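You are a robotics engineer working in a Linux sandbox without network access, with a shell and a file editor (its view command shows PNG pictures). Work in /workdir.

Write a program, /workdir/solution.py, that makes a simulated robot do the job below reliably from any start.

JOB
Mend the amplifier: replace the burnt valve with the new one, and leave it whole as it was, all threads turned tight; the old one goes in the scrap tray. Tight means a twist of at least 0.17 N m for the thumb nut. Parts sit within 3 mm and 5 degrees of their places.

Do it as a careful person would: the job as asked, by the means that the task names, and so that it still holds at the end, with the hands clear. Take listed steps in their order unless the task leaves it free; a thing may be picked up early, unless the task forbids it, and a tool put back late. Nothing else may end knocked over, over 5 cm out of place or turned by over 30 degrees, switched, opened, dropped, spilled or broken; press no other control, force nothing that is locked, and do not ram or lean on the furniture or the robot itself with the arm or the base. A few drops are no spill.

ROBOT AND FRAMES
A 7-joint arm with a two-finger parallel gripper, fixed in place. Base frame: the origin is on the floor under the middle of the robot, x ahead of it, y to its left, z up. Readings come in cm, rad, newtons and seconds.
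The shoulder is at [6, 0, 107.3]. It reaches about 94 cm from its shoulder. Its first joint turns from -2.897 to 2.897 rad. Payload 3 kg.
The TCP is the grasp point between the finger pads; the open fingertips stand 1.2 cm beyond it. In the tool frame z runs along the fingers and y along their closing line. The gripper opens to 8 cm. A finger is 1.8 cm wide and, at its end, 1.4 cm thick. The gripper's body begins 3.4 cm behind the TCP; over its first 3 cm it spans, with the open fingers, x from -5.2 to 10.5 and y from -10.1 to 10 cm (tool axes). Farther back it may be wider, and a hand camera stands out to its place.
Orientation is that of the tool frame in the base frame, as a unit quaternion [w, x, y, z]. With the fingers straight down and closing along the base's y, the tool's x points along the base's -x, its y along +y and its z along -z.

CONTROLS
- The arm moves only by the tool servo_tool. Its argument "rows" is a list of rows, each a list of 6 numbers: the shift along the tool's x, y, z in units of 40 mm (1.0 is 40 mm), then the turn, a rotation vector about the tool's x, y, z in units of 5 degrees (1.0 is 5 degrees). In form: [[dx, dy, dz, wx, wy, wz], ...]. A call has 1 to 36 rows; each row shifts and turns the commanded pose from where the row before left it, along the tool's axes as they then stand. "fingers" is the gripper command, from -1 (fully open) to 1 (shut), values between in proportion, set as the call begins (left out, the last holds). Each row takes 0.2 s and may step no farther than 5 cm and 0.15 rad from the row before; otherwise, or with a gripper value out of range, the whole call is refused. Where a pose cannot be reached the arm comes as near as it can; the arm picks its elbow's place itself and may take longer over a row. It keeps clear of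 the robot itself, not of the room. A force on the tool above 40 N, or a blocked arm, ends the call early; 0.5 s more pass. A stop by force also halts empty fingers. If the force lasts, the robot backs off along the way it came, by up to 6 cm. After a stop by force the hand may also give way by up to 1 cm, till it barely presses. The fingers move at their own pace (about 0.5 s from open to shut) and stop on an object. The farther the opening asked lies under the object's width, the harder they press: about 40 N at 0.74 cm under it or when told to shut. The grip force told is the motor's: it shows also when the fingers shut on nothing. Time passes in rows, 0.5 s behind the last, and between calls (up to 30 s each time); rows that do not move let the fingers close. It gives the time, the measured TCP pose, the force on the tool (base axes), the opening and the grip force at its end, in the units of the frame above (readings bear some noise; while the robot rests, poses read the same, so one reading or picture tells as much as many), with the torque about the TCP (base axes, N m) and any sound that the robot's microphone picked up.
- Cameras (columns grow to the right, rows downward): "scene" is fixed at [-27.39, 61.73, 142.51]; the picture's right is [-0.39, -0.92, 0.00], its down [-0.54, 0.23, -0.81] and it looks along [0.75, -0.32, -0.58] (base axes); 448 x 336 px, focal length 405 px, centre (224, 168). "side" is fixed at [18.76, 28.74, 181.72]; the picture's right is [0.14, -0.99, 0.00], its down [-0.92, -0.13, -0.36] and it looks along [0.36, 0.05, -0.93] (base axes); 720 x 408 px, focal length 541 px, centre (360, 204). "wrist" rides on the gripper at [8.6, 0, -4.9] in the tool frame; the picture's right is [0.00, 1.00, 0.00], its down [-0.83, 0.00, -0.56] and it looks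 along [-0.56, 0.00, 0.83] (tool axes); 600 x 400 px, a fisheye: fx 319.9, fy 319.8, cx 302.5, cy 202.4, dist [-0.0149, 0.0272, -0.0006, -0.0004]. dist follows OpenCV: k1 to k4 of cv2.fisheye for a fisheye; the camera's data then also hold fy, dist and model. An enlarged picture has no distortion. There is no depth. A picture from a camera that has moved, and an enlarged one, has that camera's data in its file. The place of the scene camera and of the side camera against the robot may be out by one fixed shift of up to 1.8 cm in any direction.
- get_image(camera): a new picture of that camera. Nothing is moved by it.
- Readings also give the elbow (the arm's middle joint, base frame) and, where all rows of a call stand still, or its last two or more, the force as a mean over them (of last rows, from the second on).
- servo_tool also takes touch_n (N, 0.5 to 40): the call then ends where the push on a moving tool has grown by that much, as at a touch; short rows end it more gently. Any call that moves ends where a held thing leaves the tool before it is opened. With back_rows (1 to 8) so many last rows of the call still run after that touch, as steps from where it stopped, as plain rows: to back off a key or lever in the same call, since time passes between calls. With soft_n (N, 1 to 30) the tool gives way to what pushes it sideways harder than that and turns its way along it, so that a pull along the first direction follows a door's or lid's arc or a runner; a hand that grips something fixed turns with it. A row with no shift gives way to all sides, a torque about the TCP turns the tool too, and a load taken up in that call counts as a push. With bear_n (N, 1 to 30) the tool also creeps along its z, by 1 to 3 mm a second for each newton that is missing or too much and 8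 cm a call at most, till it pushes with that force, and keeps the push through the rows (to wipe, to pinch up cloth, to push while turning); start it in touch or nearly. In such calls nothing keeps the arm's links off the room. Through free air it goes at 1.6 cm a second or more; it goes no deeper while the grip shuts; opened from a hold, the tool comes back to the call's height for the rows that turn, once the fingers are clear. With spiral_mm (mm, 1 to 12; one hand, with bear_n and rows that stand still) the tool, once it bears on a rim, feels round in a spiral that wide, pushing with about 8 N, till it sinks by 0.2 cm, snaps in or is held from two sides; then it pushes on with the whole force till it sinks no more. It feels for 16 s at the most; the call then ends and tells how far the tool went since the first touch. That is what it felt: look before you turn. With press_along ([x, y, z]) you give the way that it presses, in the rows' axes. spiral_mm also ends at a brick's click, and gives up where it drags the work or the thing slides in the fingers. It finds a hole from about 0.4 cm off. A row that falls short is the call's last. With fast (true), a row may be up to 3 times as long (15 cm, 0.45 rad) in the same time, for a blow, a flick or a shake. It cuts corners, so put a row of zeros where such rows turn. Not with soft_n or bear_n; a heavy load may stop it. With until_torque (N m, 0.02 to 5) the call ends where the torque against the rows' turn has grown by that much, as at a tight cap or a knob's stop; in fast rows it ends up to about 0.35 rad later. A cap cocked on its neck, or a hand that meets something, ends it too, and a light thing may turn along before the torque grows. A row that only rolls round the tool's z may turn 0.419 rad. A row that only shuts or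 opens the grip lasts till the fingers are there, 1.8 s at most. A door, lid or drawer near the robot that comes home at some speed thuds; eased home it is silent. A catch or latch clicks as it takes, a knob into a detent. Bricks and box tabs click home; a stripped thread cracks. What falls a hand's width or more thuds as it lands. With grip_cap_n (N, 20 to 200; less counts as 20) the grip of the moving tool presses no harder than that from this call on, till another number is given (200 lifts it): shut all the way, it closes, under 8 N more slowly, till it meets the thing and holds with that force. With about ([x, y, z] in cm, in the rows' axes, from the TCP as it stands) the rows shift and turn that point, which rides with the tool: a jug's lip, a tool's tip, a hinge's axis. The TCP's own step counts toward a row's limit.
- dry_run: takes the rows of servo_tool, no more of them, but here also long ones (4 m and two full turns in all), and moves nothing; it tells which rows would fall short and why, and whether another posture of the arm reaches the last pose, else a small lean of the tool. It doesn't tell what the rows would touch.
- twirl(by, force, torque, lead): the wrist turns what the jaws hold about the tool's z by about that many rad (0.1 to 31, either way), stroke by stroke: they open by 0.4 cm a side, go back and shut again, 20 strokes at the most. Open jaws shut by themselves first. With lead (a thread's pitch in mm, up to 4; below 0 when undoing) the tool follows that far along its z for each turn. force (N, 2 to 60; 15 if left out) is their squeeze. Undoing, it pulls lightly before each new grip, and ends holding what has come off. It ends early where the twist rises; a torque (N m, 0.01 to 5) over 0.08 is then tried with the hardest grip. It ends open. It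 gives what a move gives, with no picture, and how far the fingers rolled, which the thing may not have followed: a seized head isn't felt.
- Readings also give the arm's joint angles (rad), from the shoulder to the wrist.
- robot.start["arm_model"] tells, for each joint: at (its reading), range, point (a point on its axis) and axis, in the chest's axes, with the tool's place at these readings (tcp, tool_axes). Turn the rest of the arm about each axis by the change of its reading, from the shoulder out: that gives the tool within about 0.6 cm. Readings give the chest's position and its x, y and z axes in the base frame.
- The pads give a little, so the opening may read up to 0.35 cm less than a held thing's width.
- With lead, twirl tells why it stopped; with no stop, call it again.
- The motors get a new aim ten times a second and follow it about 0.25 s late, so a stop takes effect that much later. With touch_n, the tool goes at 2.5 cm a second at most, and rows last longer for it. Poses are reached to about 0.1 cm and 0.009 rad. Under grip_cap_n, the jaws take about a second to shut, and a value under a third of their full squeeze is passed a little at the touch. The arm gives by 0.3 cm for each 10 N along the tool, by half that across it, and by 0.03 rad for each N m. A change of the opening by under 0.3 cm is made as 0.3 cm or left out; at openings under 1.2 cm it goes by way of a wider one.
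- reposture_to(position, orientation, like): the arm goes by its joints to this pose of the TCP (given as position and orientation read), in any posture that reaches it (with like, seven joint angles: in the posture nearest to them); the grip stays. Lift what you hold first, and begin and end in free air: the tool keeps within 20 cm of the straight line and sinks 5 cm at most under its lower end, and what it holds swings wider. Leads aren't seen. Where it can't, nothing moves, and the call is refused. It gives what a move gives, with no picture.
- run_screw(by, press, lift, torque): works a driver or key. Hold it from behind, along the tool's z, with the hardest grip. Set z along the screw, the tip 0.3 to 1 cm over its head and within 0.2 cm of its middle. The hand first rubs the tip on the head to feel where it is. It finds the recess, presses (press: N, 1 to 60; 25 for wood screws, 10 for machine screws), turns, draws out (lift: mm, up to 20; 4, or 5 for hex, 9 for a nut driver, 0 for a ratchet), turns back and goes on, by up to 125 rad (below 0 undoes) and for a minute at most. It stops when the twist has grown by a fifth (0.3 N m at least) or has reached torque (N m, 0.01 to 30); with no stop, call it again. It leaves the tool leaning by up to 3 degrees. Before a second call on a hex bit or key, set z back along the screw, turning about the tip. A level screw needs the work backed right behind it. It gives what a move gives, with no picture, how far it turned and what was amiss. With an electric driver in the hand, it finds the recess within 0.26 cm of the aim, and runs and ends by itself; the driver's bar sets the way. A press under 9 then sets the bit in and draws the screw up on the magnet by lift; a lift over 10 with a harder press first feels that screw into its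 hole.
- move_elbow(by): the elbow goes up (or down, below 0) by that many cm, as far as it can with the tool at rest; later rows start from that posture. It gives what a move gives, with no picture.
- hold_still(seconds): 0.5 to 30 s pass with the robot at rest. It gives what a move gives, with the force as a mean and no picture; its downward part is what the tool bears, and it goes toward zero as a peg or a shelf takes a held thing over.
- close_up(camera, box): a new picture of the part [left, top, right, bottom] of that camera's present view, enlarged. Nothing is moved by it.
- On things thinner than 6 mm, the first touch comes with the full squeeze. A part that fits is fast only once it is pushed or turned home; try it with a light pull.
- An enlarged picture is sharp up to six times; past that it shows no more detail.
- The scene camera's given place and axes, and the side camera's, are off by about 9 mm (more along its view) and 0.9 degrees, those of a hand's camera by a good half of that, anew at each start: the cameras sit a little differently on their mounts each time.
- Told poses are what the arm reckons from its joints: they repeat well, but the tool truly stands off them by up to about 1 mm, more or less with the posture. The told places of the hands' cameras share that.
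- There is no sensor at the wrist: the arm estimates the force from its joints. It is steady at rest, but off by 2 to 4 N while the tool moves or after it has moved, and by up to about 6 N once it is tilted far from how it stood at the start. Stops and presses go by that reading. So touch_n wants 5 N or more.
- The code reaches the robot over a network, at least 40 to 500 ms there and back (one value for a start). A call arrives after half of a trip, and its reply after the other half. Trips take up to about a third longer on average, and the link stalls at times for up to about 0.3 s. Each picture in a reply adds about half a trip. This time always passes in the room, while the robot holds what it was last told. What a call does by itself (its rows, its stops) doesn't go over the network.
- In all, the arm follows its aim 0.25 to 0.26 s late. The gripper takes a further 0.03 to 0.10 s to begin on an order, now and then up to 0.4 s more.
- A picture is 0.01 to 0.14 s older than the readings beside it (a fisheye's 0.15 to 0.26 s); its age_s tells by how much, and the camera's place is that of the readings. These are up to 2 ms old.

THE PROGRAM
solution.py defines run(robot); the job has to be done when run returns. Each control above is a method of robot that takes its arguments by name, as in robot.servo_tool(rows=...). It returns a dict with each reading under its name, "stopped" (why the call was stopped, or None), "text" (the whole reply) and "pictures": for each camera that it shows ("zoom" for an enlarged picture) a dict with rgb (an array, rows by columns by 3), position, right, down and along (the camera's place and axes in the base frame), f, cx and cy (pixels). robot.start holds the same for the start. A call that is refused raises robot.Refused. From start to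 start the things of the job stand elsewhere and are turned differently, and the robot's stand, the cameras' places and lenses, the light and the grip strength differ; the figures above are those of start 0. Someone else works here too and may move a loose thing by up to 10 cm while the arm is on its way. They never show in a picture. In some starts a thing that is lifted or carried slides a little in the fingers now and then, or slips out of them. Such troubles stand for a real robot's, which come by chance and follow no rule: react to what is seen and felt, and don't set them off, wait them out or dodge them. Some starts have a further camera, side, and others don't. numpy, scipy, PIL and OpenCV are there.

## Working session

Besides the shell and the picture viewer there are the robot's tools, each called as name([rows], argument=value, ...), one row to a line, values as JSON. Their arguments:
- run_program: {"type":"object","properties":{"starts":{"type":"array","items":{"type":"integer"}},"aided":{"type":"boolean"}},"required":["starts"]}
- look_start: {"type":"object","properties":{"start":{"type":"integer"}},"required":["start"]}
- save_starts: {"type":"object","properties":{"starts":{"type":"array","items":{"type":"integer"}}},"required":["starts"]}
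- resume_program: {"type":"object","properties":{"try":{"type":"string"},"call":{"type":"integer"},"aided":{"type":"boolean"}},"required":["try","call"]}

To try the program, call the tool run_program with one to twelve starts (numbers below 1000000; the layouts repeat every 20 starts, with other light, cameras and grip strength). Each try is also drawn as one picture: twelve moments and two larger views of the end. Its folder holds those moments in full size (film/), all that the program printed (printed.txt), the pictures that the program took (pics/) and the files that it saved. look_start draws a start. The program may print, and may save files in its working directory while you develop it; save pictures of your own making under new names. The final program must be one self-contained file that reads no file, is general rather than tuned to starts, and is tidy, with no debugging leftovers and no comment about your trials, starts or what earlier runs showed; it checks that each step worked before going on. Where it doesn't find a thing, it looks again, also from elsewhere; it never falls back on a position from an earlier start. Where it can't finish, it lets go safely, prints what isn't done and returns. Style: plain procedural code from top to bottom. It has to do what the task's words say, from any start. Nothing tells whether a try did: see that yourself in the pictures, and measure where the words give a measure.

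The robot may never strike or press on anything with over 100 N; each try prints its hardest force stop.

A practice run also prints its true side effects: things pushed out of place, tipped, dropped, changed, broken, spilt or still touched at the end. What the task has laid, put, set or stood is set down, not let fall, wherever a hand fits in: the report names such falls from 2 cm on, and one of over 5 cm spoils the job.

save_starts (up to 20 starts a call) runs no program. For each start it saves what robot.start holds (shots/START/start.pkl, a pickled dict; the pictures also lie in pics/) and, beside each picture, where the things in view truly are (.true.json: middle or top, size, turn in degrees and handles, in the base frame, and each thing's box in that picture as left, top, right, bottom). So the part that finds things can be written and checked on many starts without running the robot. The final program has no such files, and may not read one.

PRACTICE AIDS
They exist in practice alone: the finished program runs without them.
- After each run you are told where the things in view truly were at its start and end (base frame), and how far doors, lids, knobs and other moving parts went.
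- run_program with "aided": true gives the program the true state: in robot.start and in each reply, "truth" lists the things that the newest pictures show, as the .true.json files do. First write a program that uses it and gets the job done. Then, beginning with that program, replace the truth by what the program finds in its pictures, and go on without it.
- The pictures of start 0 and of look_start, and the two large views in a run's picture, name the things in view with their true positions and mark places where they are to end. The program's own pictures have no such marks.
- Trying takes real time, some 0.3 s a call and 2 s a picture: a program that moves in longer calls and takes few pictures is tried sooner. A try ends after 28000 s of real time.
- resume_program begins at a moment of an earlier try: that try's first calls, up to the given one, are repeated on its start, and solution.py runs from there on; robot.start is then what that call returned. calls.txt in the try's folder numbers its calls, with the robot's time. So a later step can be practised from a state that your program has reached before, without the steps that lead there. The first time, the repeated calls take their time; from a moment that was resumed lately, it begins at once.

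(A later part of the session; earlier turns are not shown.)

```bash
cd /workdir && wc -l dev/src/*
```

```text
  285 dev/src/10_core.py
  311 dev/src/20_camera.py
  193 dev/src/30_plan.py
  307 dev/src/40_look.py
  332 dev/src/50_handle.py
  168 dev/src/60_fasten.py
  209 dev/src/70_valves.py
   84 dev/src/80_job.py
 1889 total
```

```bash
cd /workdir && cat dev/src/10_core.py dev/src/20_camera.py dev/src/30_plan.py
```

```text
"""Replace the burnt valve of the amplifier and put the amplifier together again.

Lengths are in cm and angles in rad. "Bench" coordinates (u, v, z) have their origin on the table
under the middle of the retainer bar, with u along the bar and v toward the amplifier's back.
"""
import heapq
import itertools
import math
from types import SimpleNamespace

import cv2
import numpy as np
from scipy import ndimage
from scipy.optimize import least_squares, minimize
from scipy.spatial import cKDTree
from scipy.spatial.transform import Rotation

UP = np.array([0.0, 0.0, 1.0])
DEG = math.pi / 180
STILL = [0.0] * 6

# The amplifier, with heights over the table. A box is (low corner, high corner).
STUD_U, SOCKET_U = 9.2, 3.6
CHASSIS_TOP, VALVE_TOP, BAR_TOP, NUT_TOP = 5.5, 13.7, 14.9, 16.2
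THREAD_TOP = 15.5  # where a nut rests on its stud before it is turned
AMPLIFIER = [((-15, -4.2, 0), (15, 12.5, CHASSIS_TOP)),
             ((-8.2, -5.9, 1.6), (3.6, -4.2, 3.8)),  # knobs
             ((-13.6, 5.7, 5.5), (-5.4, 12.2, 12.4)), ((7.2, 6, 5.5), (13.4, 12, 11)),  # transformers
             ((-5, 7.2, 5.5), (6.6, 11, 12.5)),  # capacitors
             ((-5.2, -1.6, 5.5), (-2, 1.6, 6)), ((2, -1.6, 5.5), (5.2, 1.6, 6)),  # sockets
             ((-9.6, -0.4, 5.5), (-8.8, 0.4, 16.3)), ((8.8, -0.4, 5.5), (9.6, 0.4, 16.3))]  # studs
BEHIND = np.array([(u, 14 + 0.36 * z, z) for u in range(-32, 33) for z in range(0, 28)])  # the leaflet's room
WALL_U = 54.0  # the table's end, with the wall behind it
PORCH_V = -8.5  # the lane in front of the amplifier along which things are carried

# The loose things. Places on a valve are counted from its middle toward its pins.
VALVE_END, VALVE_NECK, VALVE_FOOT, GLASS_RADIUS, BASE_RADIUS = 4.55, 0.95, 3.15, 1.45, 1.6
VALVE_SLOPE = 2.3 * DEG  # it lies on its fatter base
NUT_HALF, NUT_RADIUS, BAR_HALF, HOLDER_TOP, TRAY_FLOOR = 0.65, 1.25, 0.5, 2.2, 0.4
TIGHT_TWIST, FIRM_TWIST = 0.17, 0.42  # N m: what the nuts need, and what the wrist's noise never reaches

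S = SimpleNamespace()  # the robot, its last reading and what has been found so far


class Mishap(Exception):
    """Something went otherwise than planned; the step looks again and has another go."""


# ---------------------------------------------------------------- geometry

def unit(v):
    v = np.asarray(v, float)
    return v / np.linalg.norm(v)


def wrap(angle):
    return (angle + math.pi) % (2 * math.pi) - math.pi


def level(heading):
    return np.array([math.cos(heading), math.sin(heading), 0.0])


def heading_of(v):
    return math.atan2(v[1], v[0])


def turn(vector):
    return Rotation.from_rotvec(vector).as_matrix()


def turn_between(a, b):
    """The rotation vector, in the axes of frame a, that takes it to frame b."""
    return Rotation.from_matrix(a.T @ b).as_rotvec()


def hand(heading, pitch=0.0, roll=0.0):
    """Fingers down with the camera looking toward heading; pitch leans the fingers that way."""
    ahead = level(heading)
    upright = np.column_stack([-ahead, np.cross(UP, ahead), -UP])
    return upright @ turn([0, -pitch, 0]) @ turn([roll, 0, 0])


def lying(heading, dip=0.0):
    """A thing's frame. Its x, which runs toward a valve's pins or a nut's collar, dips by an angle."""
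    return turn(heading * UP) @ turn([0, dip, 0])


def upright(heading):
    return lying(heading, math.pi / 2)


def angles_of(frame):
    """The heading and the dip of a thing's frame."""
    return heading_of(frame[:, 0]), math.atan2(-frame[2, 0], math.hypot(*frame[:2, 0]))


def bench(u, v, z):
    return S.origin + S.axes @ [u, v, z]


def on_bench(points):
    """Bench coordinates of base-frame points."""
    return (points - S.origin) @ S.axes


def all_round(count=24):
    return S.back + np.arange(count) * 2 * math.pi / count


def apart(a, b):
    """The level distance between points."""
    return np.linalg.norm((a - b)[..., :2], axis=-1)


# ---------------------------------------------------------------- the arm's kinematics

def read_arm_model(start):
    model = start["arm_model"]
    chest = np.array(start["chest position"], float)
    S.joint_zero = np.array(model["at"])
    S.joint_low, S.joint_high = np.array(model["range"]).T
    S.joint_points = np.array(model["point"]) + chest
    S.joint_axes = np.array([unit(a) for a in model["axis"]])
    S.tool_zero = (np.array(model["tcp"]) + chest, np.array(model["tool_axes"]).T)
    S.shoulder = S.joint_points[0]


def forward(q):
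    """Tool position and frame at joint angles q, with each joint's point and axis."""
    turns = turn(S.joint_axes * (q - S.joint_zero)[:, None])
    frame, shift = np.eye(3), np.zeros(3)
    points, axes = np.zeros((7, 3)), np.zeros((7, 3))
    for i in range(7):
        points[i] = frame @ S.joint_points[i] + shift
        axes[i] = frame @ S.joint_axes[i]
        frame = frame @ turns[i]
        shift = points[i] - frame @ S.joint_points[i]
    return frame @ S.tool_zero[0] + shift, frame @ S.tool_zero[1], points, axes


def inverse(position, frame, q, steps=25):
    """Joint angles near q that reach the pose, with the elbow kept high; None if there are none."""
    q = np.array(q, float)
    for step in range(steps):
        p, R, points, axes = forward(q)
        error = np.concatenate([(position - p) / 30, R @ turn_between(R, frame)])
        if step > 1 and np.linalg.norm(error) < 0.004:
            return q
        jacobian = np.vstack([np.cross(axes, p - points).T / 30, axes.T])
        inverted = jacobian.T @ np.linalg.inv(jacobian @ jacobian.T + 1e-3 * np.eye(6))
        wish = np.zeros(7)
        wish[2] = -0.5 * q[2] if step < steps - 8 else 0.0
        change = inverted @ error + wish - inverted @ (jacobian @ wish)
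        change *= min(1.0, 0.4 / max(np.abs(change).max(), 1e-9))
        q = np.clip(q + change, S.joint_low, S.joint_high)
    return None


def easy_heading(position):
    """The heading that puts the last joint in the middle of its range."""
    return heading_of(position - S.shoulder) - (S.joint_low[6] + S.joint_high[6]) / 2


def split(position, frame, near=None):
    """A frame as lean from upright and heading, the heading within half a turn of near or the easy one."""
    axis = np.cross(-UP, frame[:, 2])
    lean = axis / max(np.linalg.norm(axis), 1e-9) * math.acos(np.clip(-frame[2, 2], -1, 1))
    near = easy_heading(position) if near is None else near
    return lean, near + wrap(heading_of(-(turn(-lean) @ frame)[:, 0]) - near)


def present_heading():
    return split(*S.aim, near=heading_of(S.position - S.shoulder) - S.joints[6])[1]


def path(start, goal, step=4.0):
    """Poses along a straight line that turn the hand, from how it is turned now, the way its last joint allows."""
    (p0, R0), (p1, R1) = start, goal
    (lean0, heading0), (lean1, heading1) = split(p0, R0, present_heading()), split(p1, R1)
    if abs(wrap(heading1 - heading0)) < 0.2 and apart(p0, p1) < 3:
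        heading1 = heading0 + wrap(heading1 - heading0)
    angle = np.linalg.norm(lean1 - lean0) + abs(heading1 - heading0)
    count = max(1, math.ceil(np.linalg.norm(p1 - p0) / step), math.ceil(angle / 0.14))
    return [(p0 + (p1 - p0) * s,
             turn(lean0 + (lean1 - lean0) * s) @ hand(heading0 + (heading1 - heading0) * s))
            for s in np.arange(1, count + 1) / count]


def posture(position, frame):
    """Joint angles for a pose that is leaned into from an upright hand; None if out of reach."""
    lean, heading = split(position, frame)
    bearing = heading_of(position - S.shoulder)
    q = np.array([bearing, 0.5, 0.0, 1.9, 0.0, 0.8, np.clip(bearing - heading, S.joint_low[6], S.joint_high[6])])
    count = 1 + int(np.linalg.norm(lean) / 0.3)
    for s in np.arange(1, count + 1) / count:
        reached = inverse(position, turn(lean * s) @ hand(heading), q)
        q = q if reached is None else reached
    return reached


# ---------------------------------------------------------------- moving

def take_reading(reply):
    w, x, y, z = reply["orientation"]
    S.reading = reply
    S.position = np.array(reply["position"], float)
    S.frame = Rotation.from_quat([x, y, z, w]).as_matrix()
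    S.force = np.array(reply.get("mean force") or reply["ft_force"], float)
    S.joints, S.width = np.array(reply["joint angles"]), reply["gripper_width"]
    S.stopped = reply["stopped"] or ""
    S.heard += str(reply.get("heard") or "")
    return reply


def aim_at_reading():
    """Take the measured pose for the commanded one, after a call that moved that by itself."""
    S.aim = (S.position.copy(), S.frame.copy())


def servo(rows, **options):
    take_reading(S.robot.servo_tool(rows=[[float(x) for x in row] for row in rows], **options))
    if S.holding and S.width < 0.6:
        name, S.holding = S.holding, None
        S.things[name] = thing(S.grip.sort, np.array([*S.position[:2], S.origin[2]]), S.frame @ S.grip.frame, True)
        aim_at_reading()
        raise Mishap(f"the {name} slipped out of the fingers")


def follow(poses, loaded=False, **options):
    """Go through poses, one a row; False if the move was stopped. loaded: the hand may end under load."""
    rows = [[*(R0.T @ (p1 - p0) / 4.0), *(turn_between(R0, R1) / (5 * DEG))]
            for (p0, R0), (p1, R1) in zip([S.aim] + poses, poses)]
    for first in range(0, len(rows), 36):
        servo(rows[first:first + 36], **options)
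        if S.stopped:
            aim_at_reading()
            return False
        S.aim = poses[:first + 36][-1]
        shift, twist = S.position - S.aim[0], turn_between(S.aim[1], S.frame)
        if np.linalg.norm(shift) > 1.2 or np.linalg.norm(twist) > 0.1:
            aim_at_reading()
            raise Mishap("the arm fell short of a pose")
    if not loaded:
        share = 1.0 if np.linalg.norm(shift) > 0.2 or np.linalg.norm(twist) > 0.02 else 0.25
        S.aim = (S.aim[0] + share * shift, S.aim[1] @ turn(share * twist))
    return True


def move(position, frame=None, step=4.0, **options):
    """Go straight to a pose; False if the move was stopped."""
    return follow(path(S.aim, (position, S.aim[1] if frame is None else frame), step), **options)


def go(position, frame=None, step=4.0):
    """A move through free air, which has to arrive."""
    if not move(position, frame, step):
        raise Mishap(f"a move was stopped: {S.stopped}")


def rise(height):
    go(S.aim[0] + height * UP, step=1.5)


def feel(position, expected=None, step=0.15):
    """Creep to a position; True if a touch came first. One away from the expected height is tried twice."""
    heights = [] if expected is None else [expected]
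    for _ in range(8):
        if move(position, step=step, touch_n=6):
            return False
        if any(abs(S.position[2] - z) < 0.12 for z in heights):
            break
        heights.append(S.position[2])
    return True


def fingers(width):
    """Open the fingers to a width, or shut them with 0."""
    if width:
        S.holding = None
    servo([STILL], fingers=float(np.clip(1 - width / 4.0, -1, 1)))


def rest():
    take_reading(S.robot.hold_still(seconds=0.5))


# ---------------------------------------------------------------- pictures

def view_of(picture):
    """A picture's camera, and measures of its colours that do not depend on the light's strength."""
    rgb = cv2.GaussianBlur(picture["rgb"].astype(np.float32), (0, 0), 0.8)
    logs = np.log(rgb + 4)
    warm, cool = logs[..., 0] - logs[..., 1], logs[..., 2] - logs[..., 1]
    warmer, cooler = warm - S.wood[0], cool - S.wood[1]
    light, glint = logs.max(axis=-1), ramp(rgb[..., 1] - rgb[..., 2], 70, 110)
    dark = 2 * (np.percentile(light, 70) - light) * ramp(cool - warm, 0.4, -0.05)
    return SimpleNamespace(
        position=np.array(picture["position"], float),
        axes=np.array([picture["right"], picture["down"], picture["along"]], float),
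        focal=np.array([picture["f"], picture.get("fy", picture["f"])], float),
        centre=np.array([picture["cx"], picture["cy"]], float),
        dist=picture.get("dist"), cover=np.zeros(warm.shape, np.float32),
        colours={"warm": warm, "cool": cool, "dark": dark,
                 "red": ramp(warm, 0.4, 1.2),
                 "brass": np.maximum(ramp(cool, -0.55, -1.1), glint) * ramp(warm, 1.1, 0.6),
                 "orange": ramp(warmer, 0.0, 0.16),
                 "grey": ramp(cooler - warmer, 0.0, 0.45),
                 "blue": ramp(cool - warm, -0.3, 0.4),
                 "wood": ramp(np.hypot(warmer + 0.02, cooler / 2 - 0.02) + 0.04 * dark.clip(0, 2), 0.18, 0.1)})


def ramp(values, none, full):
    return np.clip((values - none) / (full - none), 0, 1)


def corrected(view, frame, error):
    """The view from where the wrist camera truly sits; error is its shift and turn in the tool frame."""
    view = SimpleNamespace(**vars(view))
    view.position = view.position + frame @ error[:3]
    view.axes = view.axes @ turn(frame @ error[3:]).T
    return view


def bent(view, angle):
    return angle * np.polyval([*view.dist[::-1], 1.0], angle ** 2)


def project(view, points):
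    """Pixels (column, row) at which points are seen."""
    seen = (points - view.position) @ view.axes.T
    off = np.maximum(np.hypot(seen[..., 0], seen[..., 1]), 1e-9)
    if view.dist is None:
        scale = 1 / np.maximum(seen[..., 2], 1e-3)
    else:
        scale = bent(view, np.minimum(np.arctan2(off, seen[..., 2]), 1.7)) / off
    return view.centre + view.focal * seen[..., :2] * scale[..., None]


def ray(view, pixel):
    flat = (np.asarray(pixel, float) - view.centre) / view.focal
    off = max(np.linalg.norm(flat), 1e-9)
    angle = math.atan(off)
    if view.dist is not None:
        angles = np.linspace(0, 1.5, 600)
        angle = np.interp(off, bent(view, angles), angles)
    return np.array([*(flat / off * math.sin(angle)), math.cos(angle)]) @ view.axes


def at_height(view, pixel, z):
    way = ray(view, pixel)
    return view.position + way * (z - view.position[2]) / way[2]


def sample(view, colour, points):
    """A colour measure where points are seen; NaN where they are out of the picture or behind something."""
    where = np.moveaxis(project(view, points), -1, 0)[::-1]
    values = ndimage.map_coordinates(view.colours[colour], where, order=1, cval=np.nan)
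    return np.where(ndimage.map_coordinates(view.cover, where, order=0) > points[..., 2].mean(), np.nan, values)


def hide(view, points, above=0.1):
    """Note that a convex body covers a part of the picture, for all that lies up to a height above its top."""
    pixels = np.clip(project(view, points), -1e4, 1e4).astype(np.int32)
    cover = cv2.fillConvexPoly(np.zeros_like(view.cover), cv2.convexHull(pixels), points[:, 2].max() + above)
    view.cover = np.maximum(view.cover, cover)


def blobs(mask, least):
    """The connected parts of a mask, largest first, each as an array of (row, column)."""
    labels, _ = ndimage.label(mask)
    parts = [np.argwhere(labels[box] == i + 1) + [box[0].start, box[1].start]
             for i, box in enumerate(ndimage.find_objects(labels))]
< truncated lines 374-473 >
...  {**dict.fromkeys((0, TRAY_FLOOR, HOLDER_TOP, CHASSIS_TOP, 12, BAR_TOP), (90, -90, 0)), THREAD_TOP: (90,)},
           (0, -0.45, 0.45, -0.8, 0.8))
BAR = block("red", (21.2, 2.4, 2 * BAR_HALF),
            {0: (0,), 0.1: (8, 18, 32, 48), 2.8: (0,), CHASSIS_TOP: (0, 20), VALVE_TOP: (0, 6)},
            (0, 3, -3, 6, -6, 9.5, -9.5))
BAR_ON_EDGE = block("red", (21.2, 2 * BAR_HALF, 2.4), {0: (0,), 0.1: (8, 18), CHASSIS_TOP: (0,)}, BAR.places)
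HOLDER = block("orange", (6.0, 6.0, HOLDER_TOP), {0: (0,)})
TRAY = block("blue", (16.0, 11.0, 3.0), {0: (0,)})
TRAY.points = TRAY.points[np.isclose(abs(TRAY.points), TRAY.half)[:, :2].any(axis=1)]  # its walls alone
FORMS = {"new valve": [NEW_VALVE, NEW_VALVE_ON_METAL], "old valve": [OLD_VALVE], "bar": [BAR, BAR_ON_EDGE],
         "left nut": [NUT], "right nut": [NUT], "holder": [HOLDER], "tray": [TRAY]}


def thing(sort, position, frame=np.eye(3), astray=False):
    return SimpleNamespace(sort=sort, position=position, frame=frame, astray=astray)


def seated_bar():
    return thing(BAR, bench(0, 0, BAR_TOP - BAR_HALF), S.axes)


def seated_nut(side):
    return thing(NUT, bench(side * STUD_U, 0, NUT_TOP - NUT_HALF), upright(S.back))


def seated_valve(sort, side):
    return thing(sort, bench(side * SOCKET_U, 0, VALVE_TOP - VALVE_END), upright(S.back))


def stands(item):
    """Whether a thing's x axis is about upright, either way up."""
    return abs(item.frame[2, 0]) > 0.97


def on_its_foot(item):
    """Whether a valve stands on its pins, or a nut on its collar."""
    return item.frame[2, 0] < -0.97


def points_of(item):
    return item.position + item.sort.points @ item.frame.T


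def underside(item):
    """The height over the table of a thing's lowest point."""
    return points_of(item)[:, 2].min() - S.origin[2]


def depth_of(sort, frame):
    """How far a thing that is turned so reaches down from its middle."""
    return -(sort.points @ frame[2]).min()


def edge_pairs(view, item, gaps):
    """For each colour, the offsets from a thing's middle to points just inside and just outside its edges."""
    outline = item.sort.outline(item.sort, (view.position - item.position) @ item.frame)
    return [(colour, np.hstack([[points - gap * normals, points + gap * normals] for gap in gaps]) @ item.frame.T)
            for colour, points, normals in outline]


def contrasts(views, item, gaps):
    """From -1 to 1 for each point of a thing's outline in the views; NaN where it cannot be seen."""
    return np.tanh(1.5 * np.concatenate([np.subtract(*sample(view, colour, item.position + pairs))
                                         for view in views for colour, pairs in edge_pairs(view, item, gaps)]))


def fit_of(views, item, gaps=(0.3,)):
    """How well a thing shows where it is thought to be: about 0.9 for a perfect fit."""
    values = contrasts(views, item, gaps)
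    return np.nansum(values) / (0.4 * len(values) + 0.6 * np.isfinite(values).sum())


def settle(views, item, free):
    """The thing shifted and turned to where it fits best; free tells which of x, y, z, heading, dip may change."""
    numbers = np.array([*item.position, *angles_of(item.frame)])
    turning = 0.25 / item.sort.half.max()
    steps = np.diag([0.2, 0.2, 0.3, turning, turning])[free]

    def placed(change):
        x = numbers + change @ steps
        return thing(item.sort, x[:3], lying(*x[3:]))

    change = np.zeros(len(free))
    for size, gaps in ((1.0, (0.35, 0.18)), (0.3, (0.18, 0.07))):
        simplex = np.vstack([change, change + size * np.eye(len(free))])
        change = minimize(lambda change: -fit_of(views, placed(change), gaps), change, method="Nelder-Mead",
                          options={"initial_simplex": simplex, "xatol": 0.03, "fatol": 1e-3}).x
    found = placed(change)
    found.fit, found.sharp_fit = fit_of(views, found), fit_of(views, found, (0.3, 0.12))
    return found


def match(views, sort, centre, dip, reach, allowed=None):
    """The best place for a thing that has this dip and its middle at the centre's height, within reach of that."""
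    step = 0.25 if reach < 10 else 0.33
    edge = math.ceil((np.linalg.norm(sort.half) + 3 * depth_of(sort, lying(0, dip)) + 0.5) / step)
    grid = centre + square(reach + edge * step, step)
    maps = [{colour: sample(view, colour, grid).astype(np.float32) for colour in {sort.colour, "dark"}}
            for view in views]
    places = grid[edge:-edge, edge:-edge]
    size, found = len(places), []
    barred = 0.0 if allowed is None else 2.0 * ~allowed(places)
    on_end = abs(dip) > 80 * DEG
    span = math.pi if sort.outline is block_outline and not dip else 2 * math.pi
    for heading in [0.0] if on_end else np.arange(0, span, min(0.2, 0.6 / np.linalg.norm(sort.half))):
        total, seen, count = 0.0, 0.0, 0
        for view, colours in zip(views, maps):
            sight_line = centre - view.position
            for colour, pairs in edge_pairs(view, thing(sort, centre, lying(heading, dip)), [0.35]):
                shadows = (sight_line + pairs) * sight_line[2] / (sight_line + pairs)[..., 2:] - sight_line
                cells = np.round(shadows / step).astype(int).clip(-edge, edge) + edge
                for (i, j, _), (k, m, _) in zip(*cells):
                    rise = colours[colour][i:i + size, j:j + size] - colours[colour][k:k + size, m:m + size]
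                    valid = np.isfinite(rise)
                    total, seen, count = total + np.where(valid, np.tanh(1.5 * rise), 0), seen + valid, count + 1
        fits = total / (0.4 * count + 0.6 * seen) - barred
        found.append(thing(sort, places.reshape(-1, 3)[fits.argmax()], lying(heading, dip)))
        found[-1].fit = found[-1].sharp_fit = fits.max()
    found.sort(key=lambda item: -item.fit)
    if found[0].fit < 0.15:
        return found[0]
    turned_round = [item for item in found if span > 4 and item.frame[:, 1] @ found[0].frame[:, 1] < 0]
    return max((settle(views, item, [0, 1] if on_end else [0, 1, 3]) for item in found[:1] + turned_round[:1]),
               key=lambda item: item.sharp_fit)


# ---------------------------------------------------------------- keeping clear

HAND_BODY = np.array([((-1.95, -10.3, -5), (1.95, 10.3, -3.4)), ((-2.6, -10.4, -10.5), (2.6, 10.4, -5)),
                      ((-5.2, -2.2, -8.6), (-2.5, 2.2, -3.9)),  # the box opposite the camera
                      ((7, -1.7, -8), (10.7, 1.7, -4)), ((2.5, -0.8, -12), (8, 0.8, -6.5)),  # camera and stalk
                      ((-6.5, -9, -15), (6.5, 9, -10.5)), ((-5, -5, -26), (5, 5, -15))])  # wrist
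FINGER = np.array([((-0.9, 0, -0.8), (0.9, 1.45, 1.2)), ((-1.05, 0, -3.4), (1.05, 2.6, -0.8))])


def finger_boxes(width):
    one = FINGER + [0, width / 2, 0]
    other = one.copy()
    other[..., 1] = -one[:, ::-1, 1]
    return np.vstack([one, other])


def gripped(sort, position, lean):
    """A thing between the fingers, in the tool frame; its x axis is upright when the hand's pitch is lean."""
    item = thing(sort, position * [1, 0, 1], turn([0, lean - math.pi / 2, 0]))
    item.lean = lean
    return item


def seen_from(pose, item):
    """How a thing sits in a tool that has shut on it at a pose."""
    axis = item.frame[:, 0] @ pose.frame
    return gripped(item.sort, (item.position - pose.position) @ pose.frame, math.atan2(axis[0], axis[2]))


def held_at(position, frame):
    """The held thing as it stands when the tool has this pose."""
    return thing(S.grip.sort, position + frame @ S.grip.position, frame @ S.grip.frame)


def obstacles(*spared):
    """Points all over what must not be touched."""
    return np.vstack([S.fixtures] + [points_of(item) for name, item in S.things.items()
                                     if name not in (S.holding, *spared)])


def around(name, item):
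    """What is in the way at a thing; what it rests on counts as a little lower."""
    cloud = obstacles(name)
    cloud[cloud[:, 2] < S.origin[2] + underside(item) + 0.3, 2] -= 0.15
    return cloud


def gap_to(cloud, position, frame, boxes):
    """The least distance from a cloud of points to boxes at a pose, up to 5 cm."""
    local = (cloud - position) @ frame
    local = local[((local > boxes[:, 0].min(axis=0) - 5) & (local < boxes[:, 1].max(axis=0) + 5)).all(axis=1)]
    outside = np.maximum(np.maximum(boxes[:, 0] - local[:, None], local[:, None] - boxes[:, 1]), 0)
    return math.sqrt((outside ** 2).sum(axis=-1).min(initial=25))


def room_for(item, cloud):
    return gap_to(cloud, item.position, item.frame, np.array([(-item.sort.half, item.sort.half)]))


def has_room(load, cloud):
    """Whether a carried thing is well over the table, and clear of all on it."""
    return room_for(load, cloud) > 1.0 and underside(load) > 3.5 and from_edge(load.position) > 9


def extent(way, frame, boxes):
    """How far boxes that are turned so reach in a direction."""
    return (boxes * (way @ frame)).max(axis=1).sum(axis=1).max()


def lowest(position, frame, boxes):
    """The height over the table of the lowest corner of boxes at a pose."""
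    return position[2] - S.origin[2] - extent(-UP, frame, boxes)


def headroom(cloud, position, frame, boxes, margin):
    """How far boxes at a pose have to rise to be above all the points of a cloud, with a margin all round."""
    up = np.where(abs(frame[2]) < 1e-6, 1e-6, frame[2])
    local = (cloud[apart(cloud, position) < 30] - position) @ frame
    ends = (local[:, None, None] - boxes - [[-margin], [margin]]) / up
    enter, leave = ends.min(axis=2).max(axis=-1), ends.max(axis=2).min(axis=-1)
    return leave[enter < leave].max(initial=-np.inf)


def hand_boxes(width):
    """The hand, with the space between its fingers filled."""
    one, other = np.split(finger_boxes(width), 2)
    return np.vstack([HAND_BODY, np.stack([other[:, 0], one[:, 1]], axis=1)])


def from_wall(position, frame):
    return WALL_U - on_bench(position)[0] - extent(S.axes[:, 0], frame, HAND_BODY)


def clearance(position, frame, width, cloud):
    return min(gap_to(cloud, position, frame, hand_boxes(width)), lowest(position, frame, HAND_BODY),
               from_wall(position, frame))


def reachable(position, frame, cloud=None):
    """Whether the arm comes to a pose short of its joints' ends, with its wrist clear."""
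    q = posture(position, frame)
    if q is None or min((q - S.joint_low).min(), (S.joint_high - q).min()) < 0.12 or q[3] < 0.6:
        return False
    wrist = forward(q)[2][5]
    u, _, z = on_bench(wrist)
    return z > 9 and u < WALL_U - 7 and (cloud is None or np.linalg.norm(cloud - wrist, axis=1).min() > 9)


def option(cost, position, frame, width):
    return SimpleNamespace(cost=cost, position=position, frame=frame, width=width, across=None)


def usable(options, cloud, least=0.25):
    """The poses that the arm reaches and that the hand can come down to, the cheapest first.
    After a setback the order is shaken, so that the next go differs from the last."""
    queue = sorted((pose.cost + S.setbacks * S.dice.random(), i, False, pose) for i, pose in enumerate(options))
    sparse = cloud[::17].copy()
    while queue:
        cost, i, measured, pose = heapq.heappop(queue)
        if not measured:
            if clearance(pose.position, pose.frame, pose.width, sparse) >= least:
                gap = clearance(pose.position, pose.frame, pose.width, cloud)
                if gap >= least:
                    heapq.heappush(queue, (cost + 1 / gap, i, True, pose))
        elif (headroom(cloud, pose.position, pose.frame, hand_boxes(pose.width), least / 2) <= 0
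              and all(reachable(pose.position + z * UP, pose.frame, cloud) for z in (0, 8))):
            yield pose


def choose(options, cloud, least=0.25):
    return next(usable(options, cloud, least), None)


def swing(position, frame):
    """How far the hand has to turn to come to a pose."""
    return abs(split(position, frame)[1] - present_heading())


def safe_height(cloud, position, frame):
    """The lowest that the tool may be at a place for the hand and its load to clear everything."""
    rises = [headroom(cloud, position, frame, hand_boxes(S.width), 1.0),
             1.0 - lowest(position, frame, HAND_BODY), 3.5 - lowest(position, frame, finger_boxes(S.width))]
    if S.holding:
        load = held_at(position, frame)
        rises += [headroom(cloud, load.position, load.frame, np.array([(-load.sort.half, load.sort.half)]), 1.0),
                  3.5 - underside(load)]
    return position[2] + max(rises)


def raise_elbow():
    """Keep the elbow up; an arm that has twisted far round is set right high above the table."""
    if abs(S.joints[2]) > 1.6 and not S.holding:
        high = bench(-5, -5, 44)
        frame = hand(easy_heading(high))
        go(np.array([*S.aim[0][:2], high[2]]))
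        take_reading(S.robot.reposture_to(position=high.tolist(), like=posture(high, frame).tolist(),
                                          orientation=np.roll(Rotation.from_matrix(frame).as_quat(), 1).tolist()))
        aim_at_reading()
    elif abs(S.joints[2]) > 0.4:
        take_reading(S.robot.move_elbow(by=30))


def way_in(position, frame):
    """The poses by which a load that belongs over the amplifier comes there straight from the front."""
    u, v, _ = on_bench(held_at(position, frame).position) if S.holding else (0, PORCH_V, 0)
    length = v - PORCH_V if abs(u) < 15 and v > PORCH_V else 0.0
    return [(position - s * S.axes[:, 1], frame) for s in np.linspace(length, 0, 1 + math.ceil(length / 2.5))]


def travel(position, frame):
    """Go to a pose over everything in between; a load is carried no higher than that takes."""
    raise_elbow()
    leaving, entering = way_in(*S.aim)[::-1], way_in(position, frame)
    if apart(S.aim[0], position) < 5:
        leaving, entering = leaving[:1], entering[-1:]
    between = [(p + min(0, from_wall(p, R)) * S.axes[:, 0], R) for p, R in path(leaving[-1], entering[0], 2.5)]
    poses, cloud = leaving + between + entering[1:], obstacles()
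    cloud = cloud[np.argsort(-cloud[:, 2])]
    tops = cloud[np.unique(np.round(cloud[:, :2] / 0.4), axis=0, return_index=True)[1]]
    heights = ndimage.maximum_filter1d([safe_height(tops, *pose) for pose in poses], 3)
    if not S.holding:
        heights = np.maximum(heights, [p[2] for p, _ in poses])
    heights = np.concatenate([[S.aim[0][2]], heights, [position[2]]])
    heights = np.minimum(np.maximum.accumulate(heights), np.maximum.accumulate(heights[::-1])[::-1])
    corners = [(np.array([*p[:2], z]), R) for (p, R), z in zip(poses[:1] + poses + poses[-1:], heights)]
    rows = []
    for (p0, R0), (p1, R1) in zip(corners, corners[1:]):
        count = math.ceil(max(np.linalg.norm(p1 - p0) / 2.8, np.linalg.norm(turn_between(R0, R1))))
        rows += [(p0 + (p1 - p0) * s, R0 @ turn(s * turn_between(R0, R1))) for s in np.linspace(0, 1, count + 1)[1:]]
    if rows and not follow(rows):
        raise Mishap(f"a move was stopped: {S.stopped}")
```

```bash
cd /workdir && sed -n 85,195p dev/src/20_camera.py
```

```text
    """The connected parts of a mask, largest first, each as an array of (row, column)."""
    labels, _ = ndimage.label(mask)
    parts = [np.argwhere(labels[box] == i + 1) + [box[0].start, box[1].start]
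             for i, box in enumerate(ndimage.find_objects(labels))]
    return sorted((part for part in parts if len(part) >= least), key=len, reverse=True)


def square(half, step):
    """A level grid of offsets."""
    ticks = step * np.arange(-round(half / step), round(half / step) + 1)
    return np.stack([*np.meshgrid(ticks, ticks, indexing="ij"), np.zeros((len(ticks),) * 2)], axis=-1)


def box_points(low, high, step=0.7):
    """Points all over the faces of a box."""
    ticks = [np.linspace(a, b, math.ceil((b - a) / step) + 1) for a, b in zip(low, high)]
    points = np.stack(np.meshgrid(*ticks), axis=-1).reshape(-1, 3)
    return points[(np.isclose(points, low) | np.isclose(points, high)).any(axis=1)]


def circle(count, span=2 * math.pi):
    """Unit vectors in the x-y plane, spread evenly to both sides of x."""
    angles = (np.arange(count) + 0.5 - count / 2) * span / count
    return np.column_stack([np.cos(angles), np.sin(angles), 0 * angles])


def revolved(rings):
    """Points on rings round the x axis, each given by its place and radius."""
    return np.vstack([[x, 0, 0] + radius * circle(16)[:, [2, 0, 1]] for x, radius in rings])


# ---------------------------------------------------------------- outlines
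# An outline is what a sort of thing shows to an eye, all in the thing's own frame about its middle:
# for each colour, points on its edges and the normals that lead out of that colour.

def facing(eye):
    """Rows: the x axis as it appears to an eye, the direction across it, and that toward the eye."""
    across = unit(np.cross(eye + [0, 0, 1e-6], [1, 0, 0]))
    return np.array([np.cross(across, unit(eye)), across, unit(eye)])


def block_outline(sort, eye):
    """The edges between a face that is turned to the eye and one that is not."""
    shown = (eye * sort.sides > sort.half).sum(axis=1) == 1
    points, sides = sort.edges[shown], sort.sides[shown]
    normals = np.cross(1.0 - abs(sides), eye - points)
    normals *= (np.sign((normals * sides).sum(axis=1)) / np.linalg.norm(normals, axis=1))[:, None]
    return [(sort.colour, points, normals)]


def valve_outline(sort, eye):
    """The glass with its dome and the dark base, whose upper edge shows only on clear glass."""
    along, across, _ = axes = facing(eye)
    x, dome = np.array([1.0, 0, 0]), GLASS_RADIUS - VALVE_END
    band = BASE_RADIUS * circle(6, 2.2)[:, :2] @ [np.cross(x, across), across]
    glass = [(dome * x + GLASS_RADIUS * normal, normal) for normal in -circle(8, math.pi) @ axes]
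    glass += [(at * x + GLASS_RADIUS * side, side) for at in np.linspace(-2.9, 0.7, 9) for side in (across, -across)]
    base = [(at * x + BASE_RADIUS * side, side) for at in np.linspace(1.2, 2.9, 4) for side in (across, -across)]
    base += [(VALVE_FOOT * x + point * np.sign(VALVE_FOOT - eye[0]), along) for point in band]
    if sort is not OLD_VALVE:
        base += [(VALVE_NECK * x + point, -along) for point in band]
    return [(colour, *np.array(edge).swapaxes(0, 1)) for colour, edge in ((sort.colour, glass), ("dark", base))]


def nut_outline(sort, eye):
    """The hull of disc and collar, and the hole unless it is seen edge-on."""
    ways, nearness = circle(24) @ facing(eye), 1 / (1 - sort.points @ eye / (eye @ eye))
    reaches = (nearness * (ways @ sort.points.T)).max(axis=1) / np.maximum(ways @ ways.T, 1e-3)
    points, normals = ways * reaches.min(axis=1)[:, None], ways[reaches.argmin(axis=1)]
    if abs(unit(eye)[0]) > 0.5:
        rim = circle(12)[:, [2, 0, 1]]
        points = np.vstack([points, [math.copysign(NUT_HALF, eye[0]), 0, 0] + 0.38 * rim])
        normals = np.vstack([normals, -rim])
    return [(sort.colour, points, normals)]


def kind(colour, outline, points, lies, places=(0,), least_fit=0.5):
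    """A sort of thing. lies has, for each height that it may rest on, the dips that it may have there;
    places are where along it it may be taken."""
    return SimpleNamespace(colour=colour, outline=outline, points=points, half=points.max(axis=0),
                           lies=lies, places=places, least_fit=least_fit)


def block(colour, size, *more):
    half = np.array(size) / 2
    sort = kind(colour, block_outline, box_points(-half, half), *more)
    edges = [(np.array(sides), at) for sides in itertools.product((-1, 0, 1), repeat=3) if sides.count(0) == 1
             for at in np.linspace(-0.75, 0.75, 2 + int(min(size[sides.index(0)], 12)))]
    sort.sides = np.array([sides for sides, _ in edges])
    sort.edges = np.array([np.where(sides, sides, at) for sides, at in edges]) * half
    return sort


VALVE_POINTS = revolved([(-VALVE_END, 0.3), (-4.1, 1.1), (3.9, 1.0), (VALVE_END, 1.0)]
                        + [(x, GLASS_RADIUS) for x in np.arange(-3.3, VALVE_NECK - 0.3, 0.7)]
                        + [(x, BASE_RADIUS) for x in np.linspace(VALVE_NECK, VALVE_FOOT, 4)])
VALVE_LIES = {0: (0,), 0.8: (90,), TRAY_FLOOR: (0,), 0.1: (20, -20, 45, -45), HOLDER_TOP: (0,),
              CHASSIS_TOP: (0, 90, 25, -25), VALVE_TOP - 2 * VALVE_END: (90,)}
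NEW_VALVE = kind("grey", valve_outline, VALVE_POINTS, VALVE_LIES, (-0.3, -1.5, -2.6, 2.0))
NEW_VALVE_ON_METAL = kind("dark", valve_outline, VALVE_POINTS, {CHASSIS_TOP: VALVE_LIES[CHASSIS_TOP]}, NEW_VALVE.places)
OLD_VALVE = kind("dark", valve_outline, VALVE_POINTS, VALVE_LIES, NEW_VALVE.places, 0.68)
NUT = kind("brass", nut_outline,
           revolved([(-NUT_HALF, 0.5), (-NUT_HALF, NUT_RADIUS), (0.15, NUT_RADIUS), (NUT_HALF, 0.7)]),
           {**dict.fromkeys((0, TRAY_FLOOR, HOLDER_TOP, CHASSIS_TOP, 12, BAR_TOP), (90, -90, 0)), THREAD_TOP: (90,)},
           (0, -0.45, 0.45, -0.8, 0.8))
BAR = block("red", (21.2, 2.4, 2 * BAR_HALF),
            {0: (0,), 0.1: (8, 18, 32, 48), 2.8: (0,), CHASSIS_TOP: (0, 20), VALVE_TOP: (0, 6)},
            (0, 3, -3, 6, -6, 9.5, -9.5))
BAR_ON_EDGE = block("red", (21.2, 2 * BAR_HALF, 2.4), {0: (0,), 0.1: (8, 18), CHASSIS_TOP: (0,)}, BAR.places)
HOLDER = block("orange", (6.0, 6.0, HOLDER_TOP), {0: (0,)})
TRAY = block("blue", (16.0, 11.0, 3.0), {0: (0,)})
```

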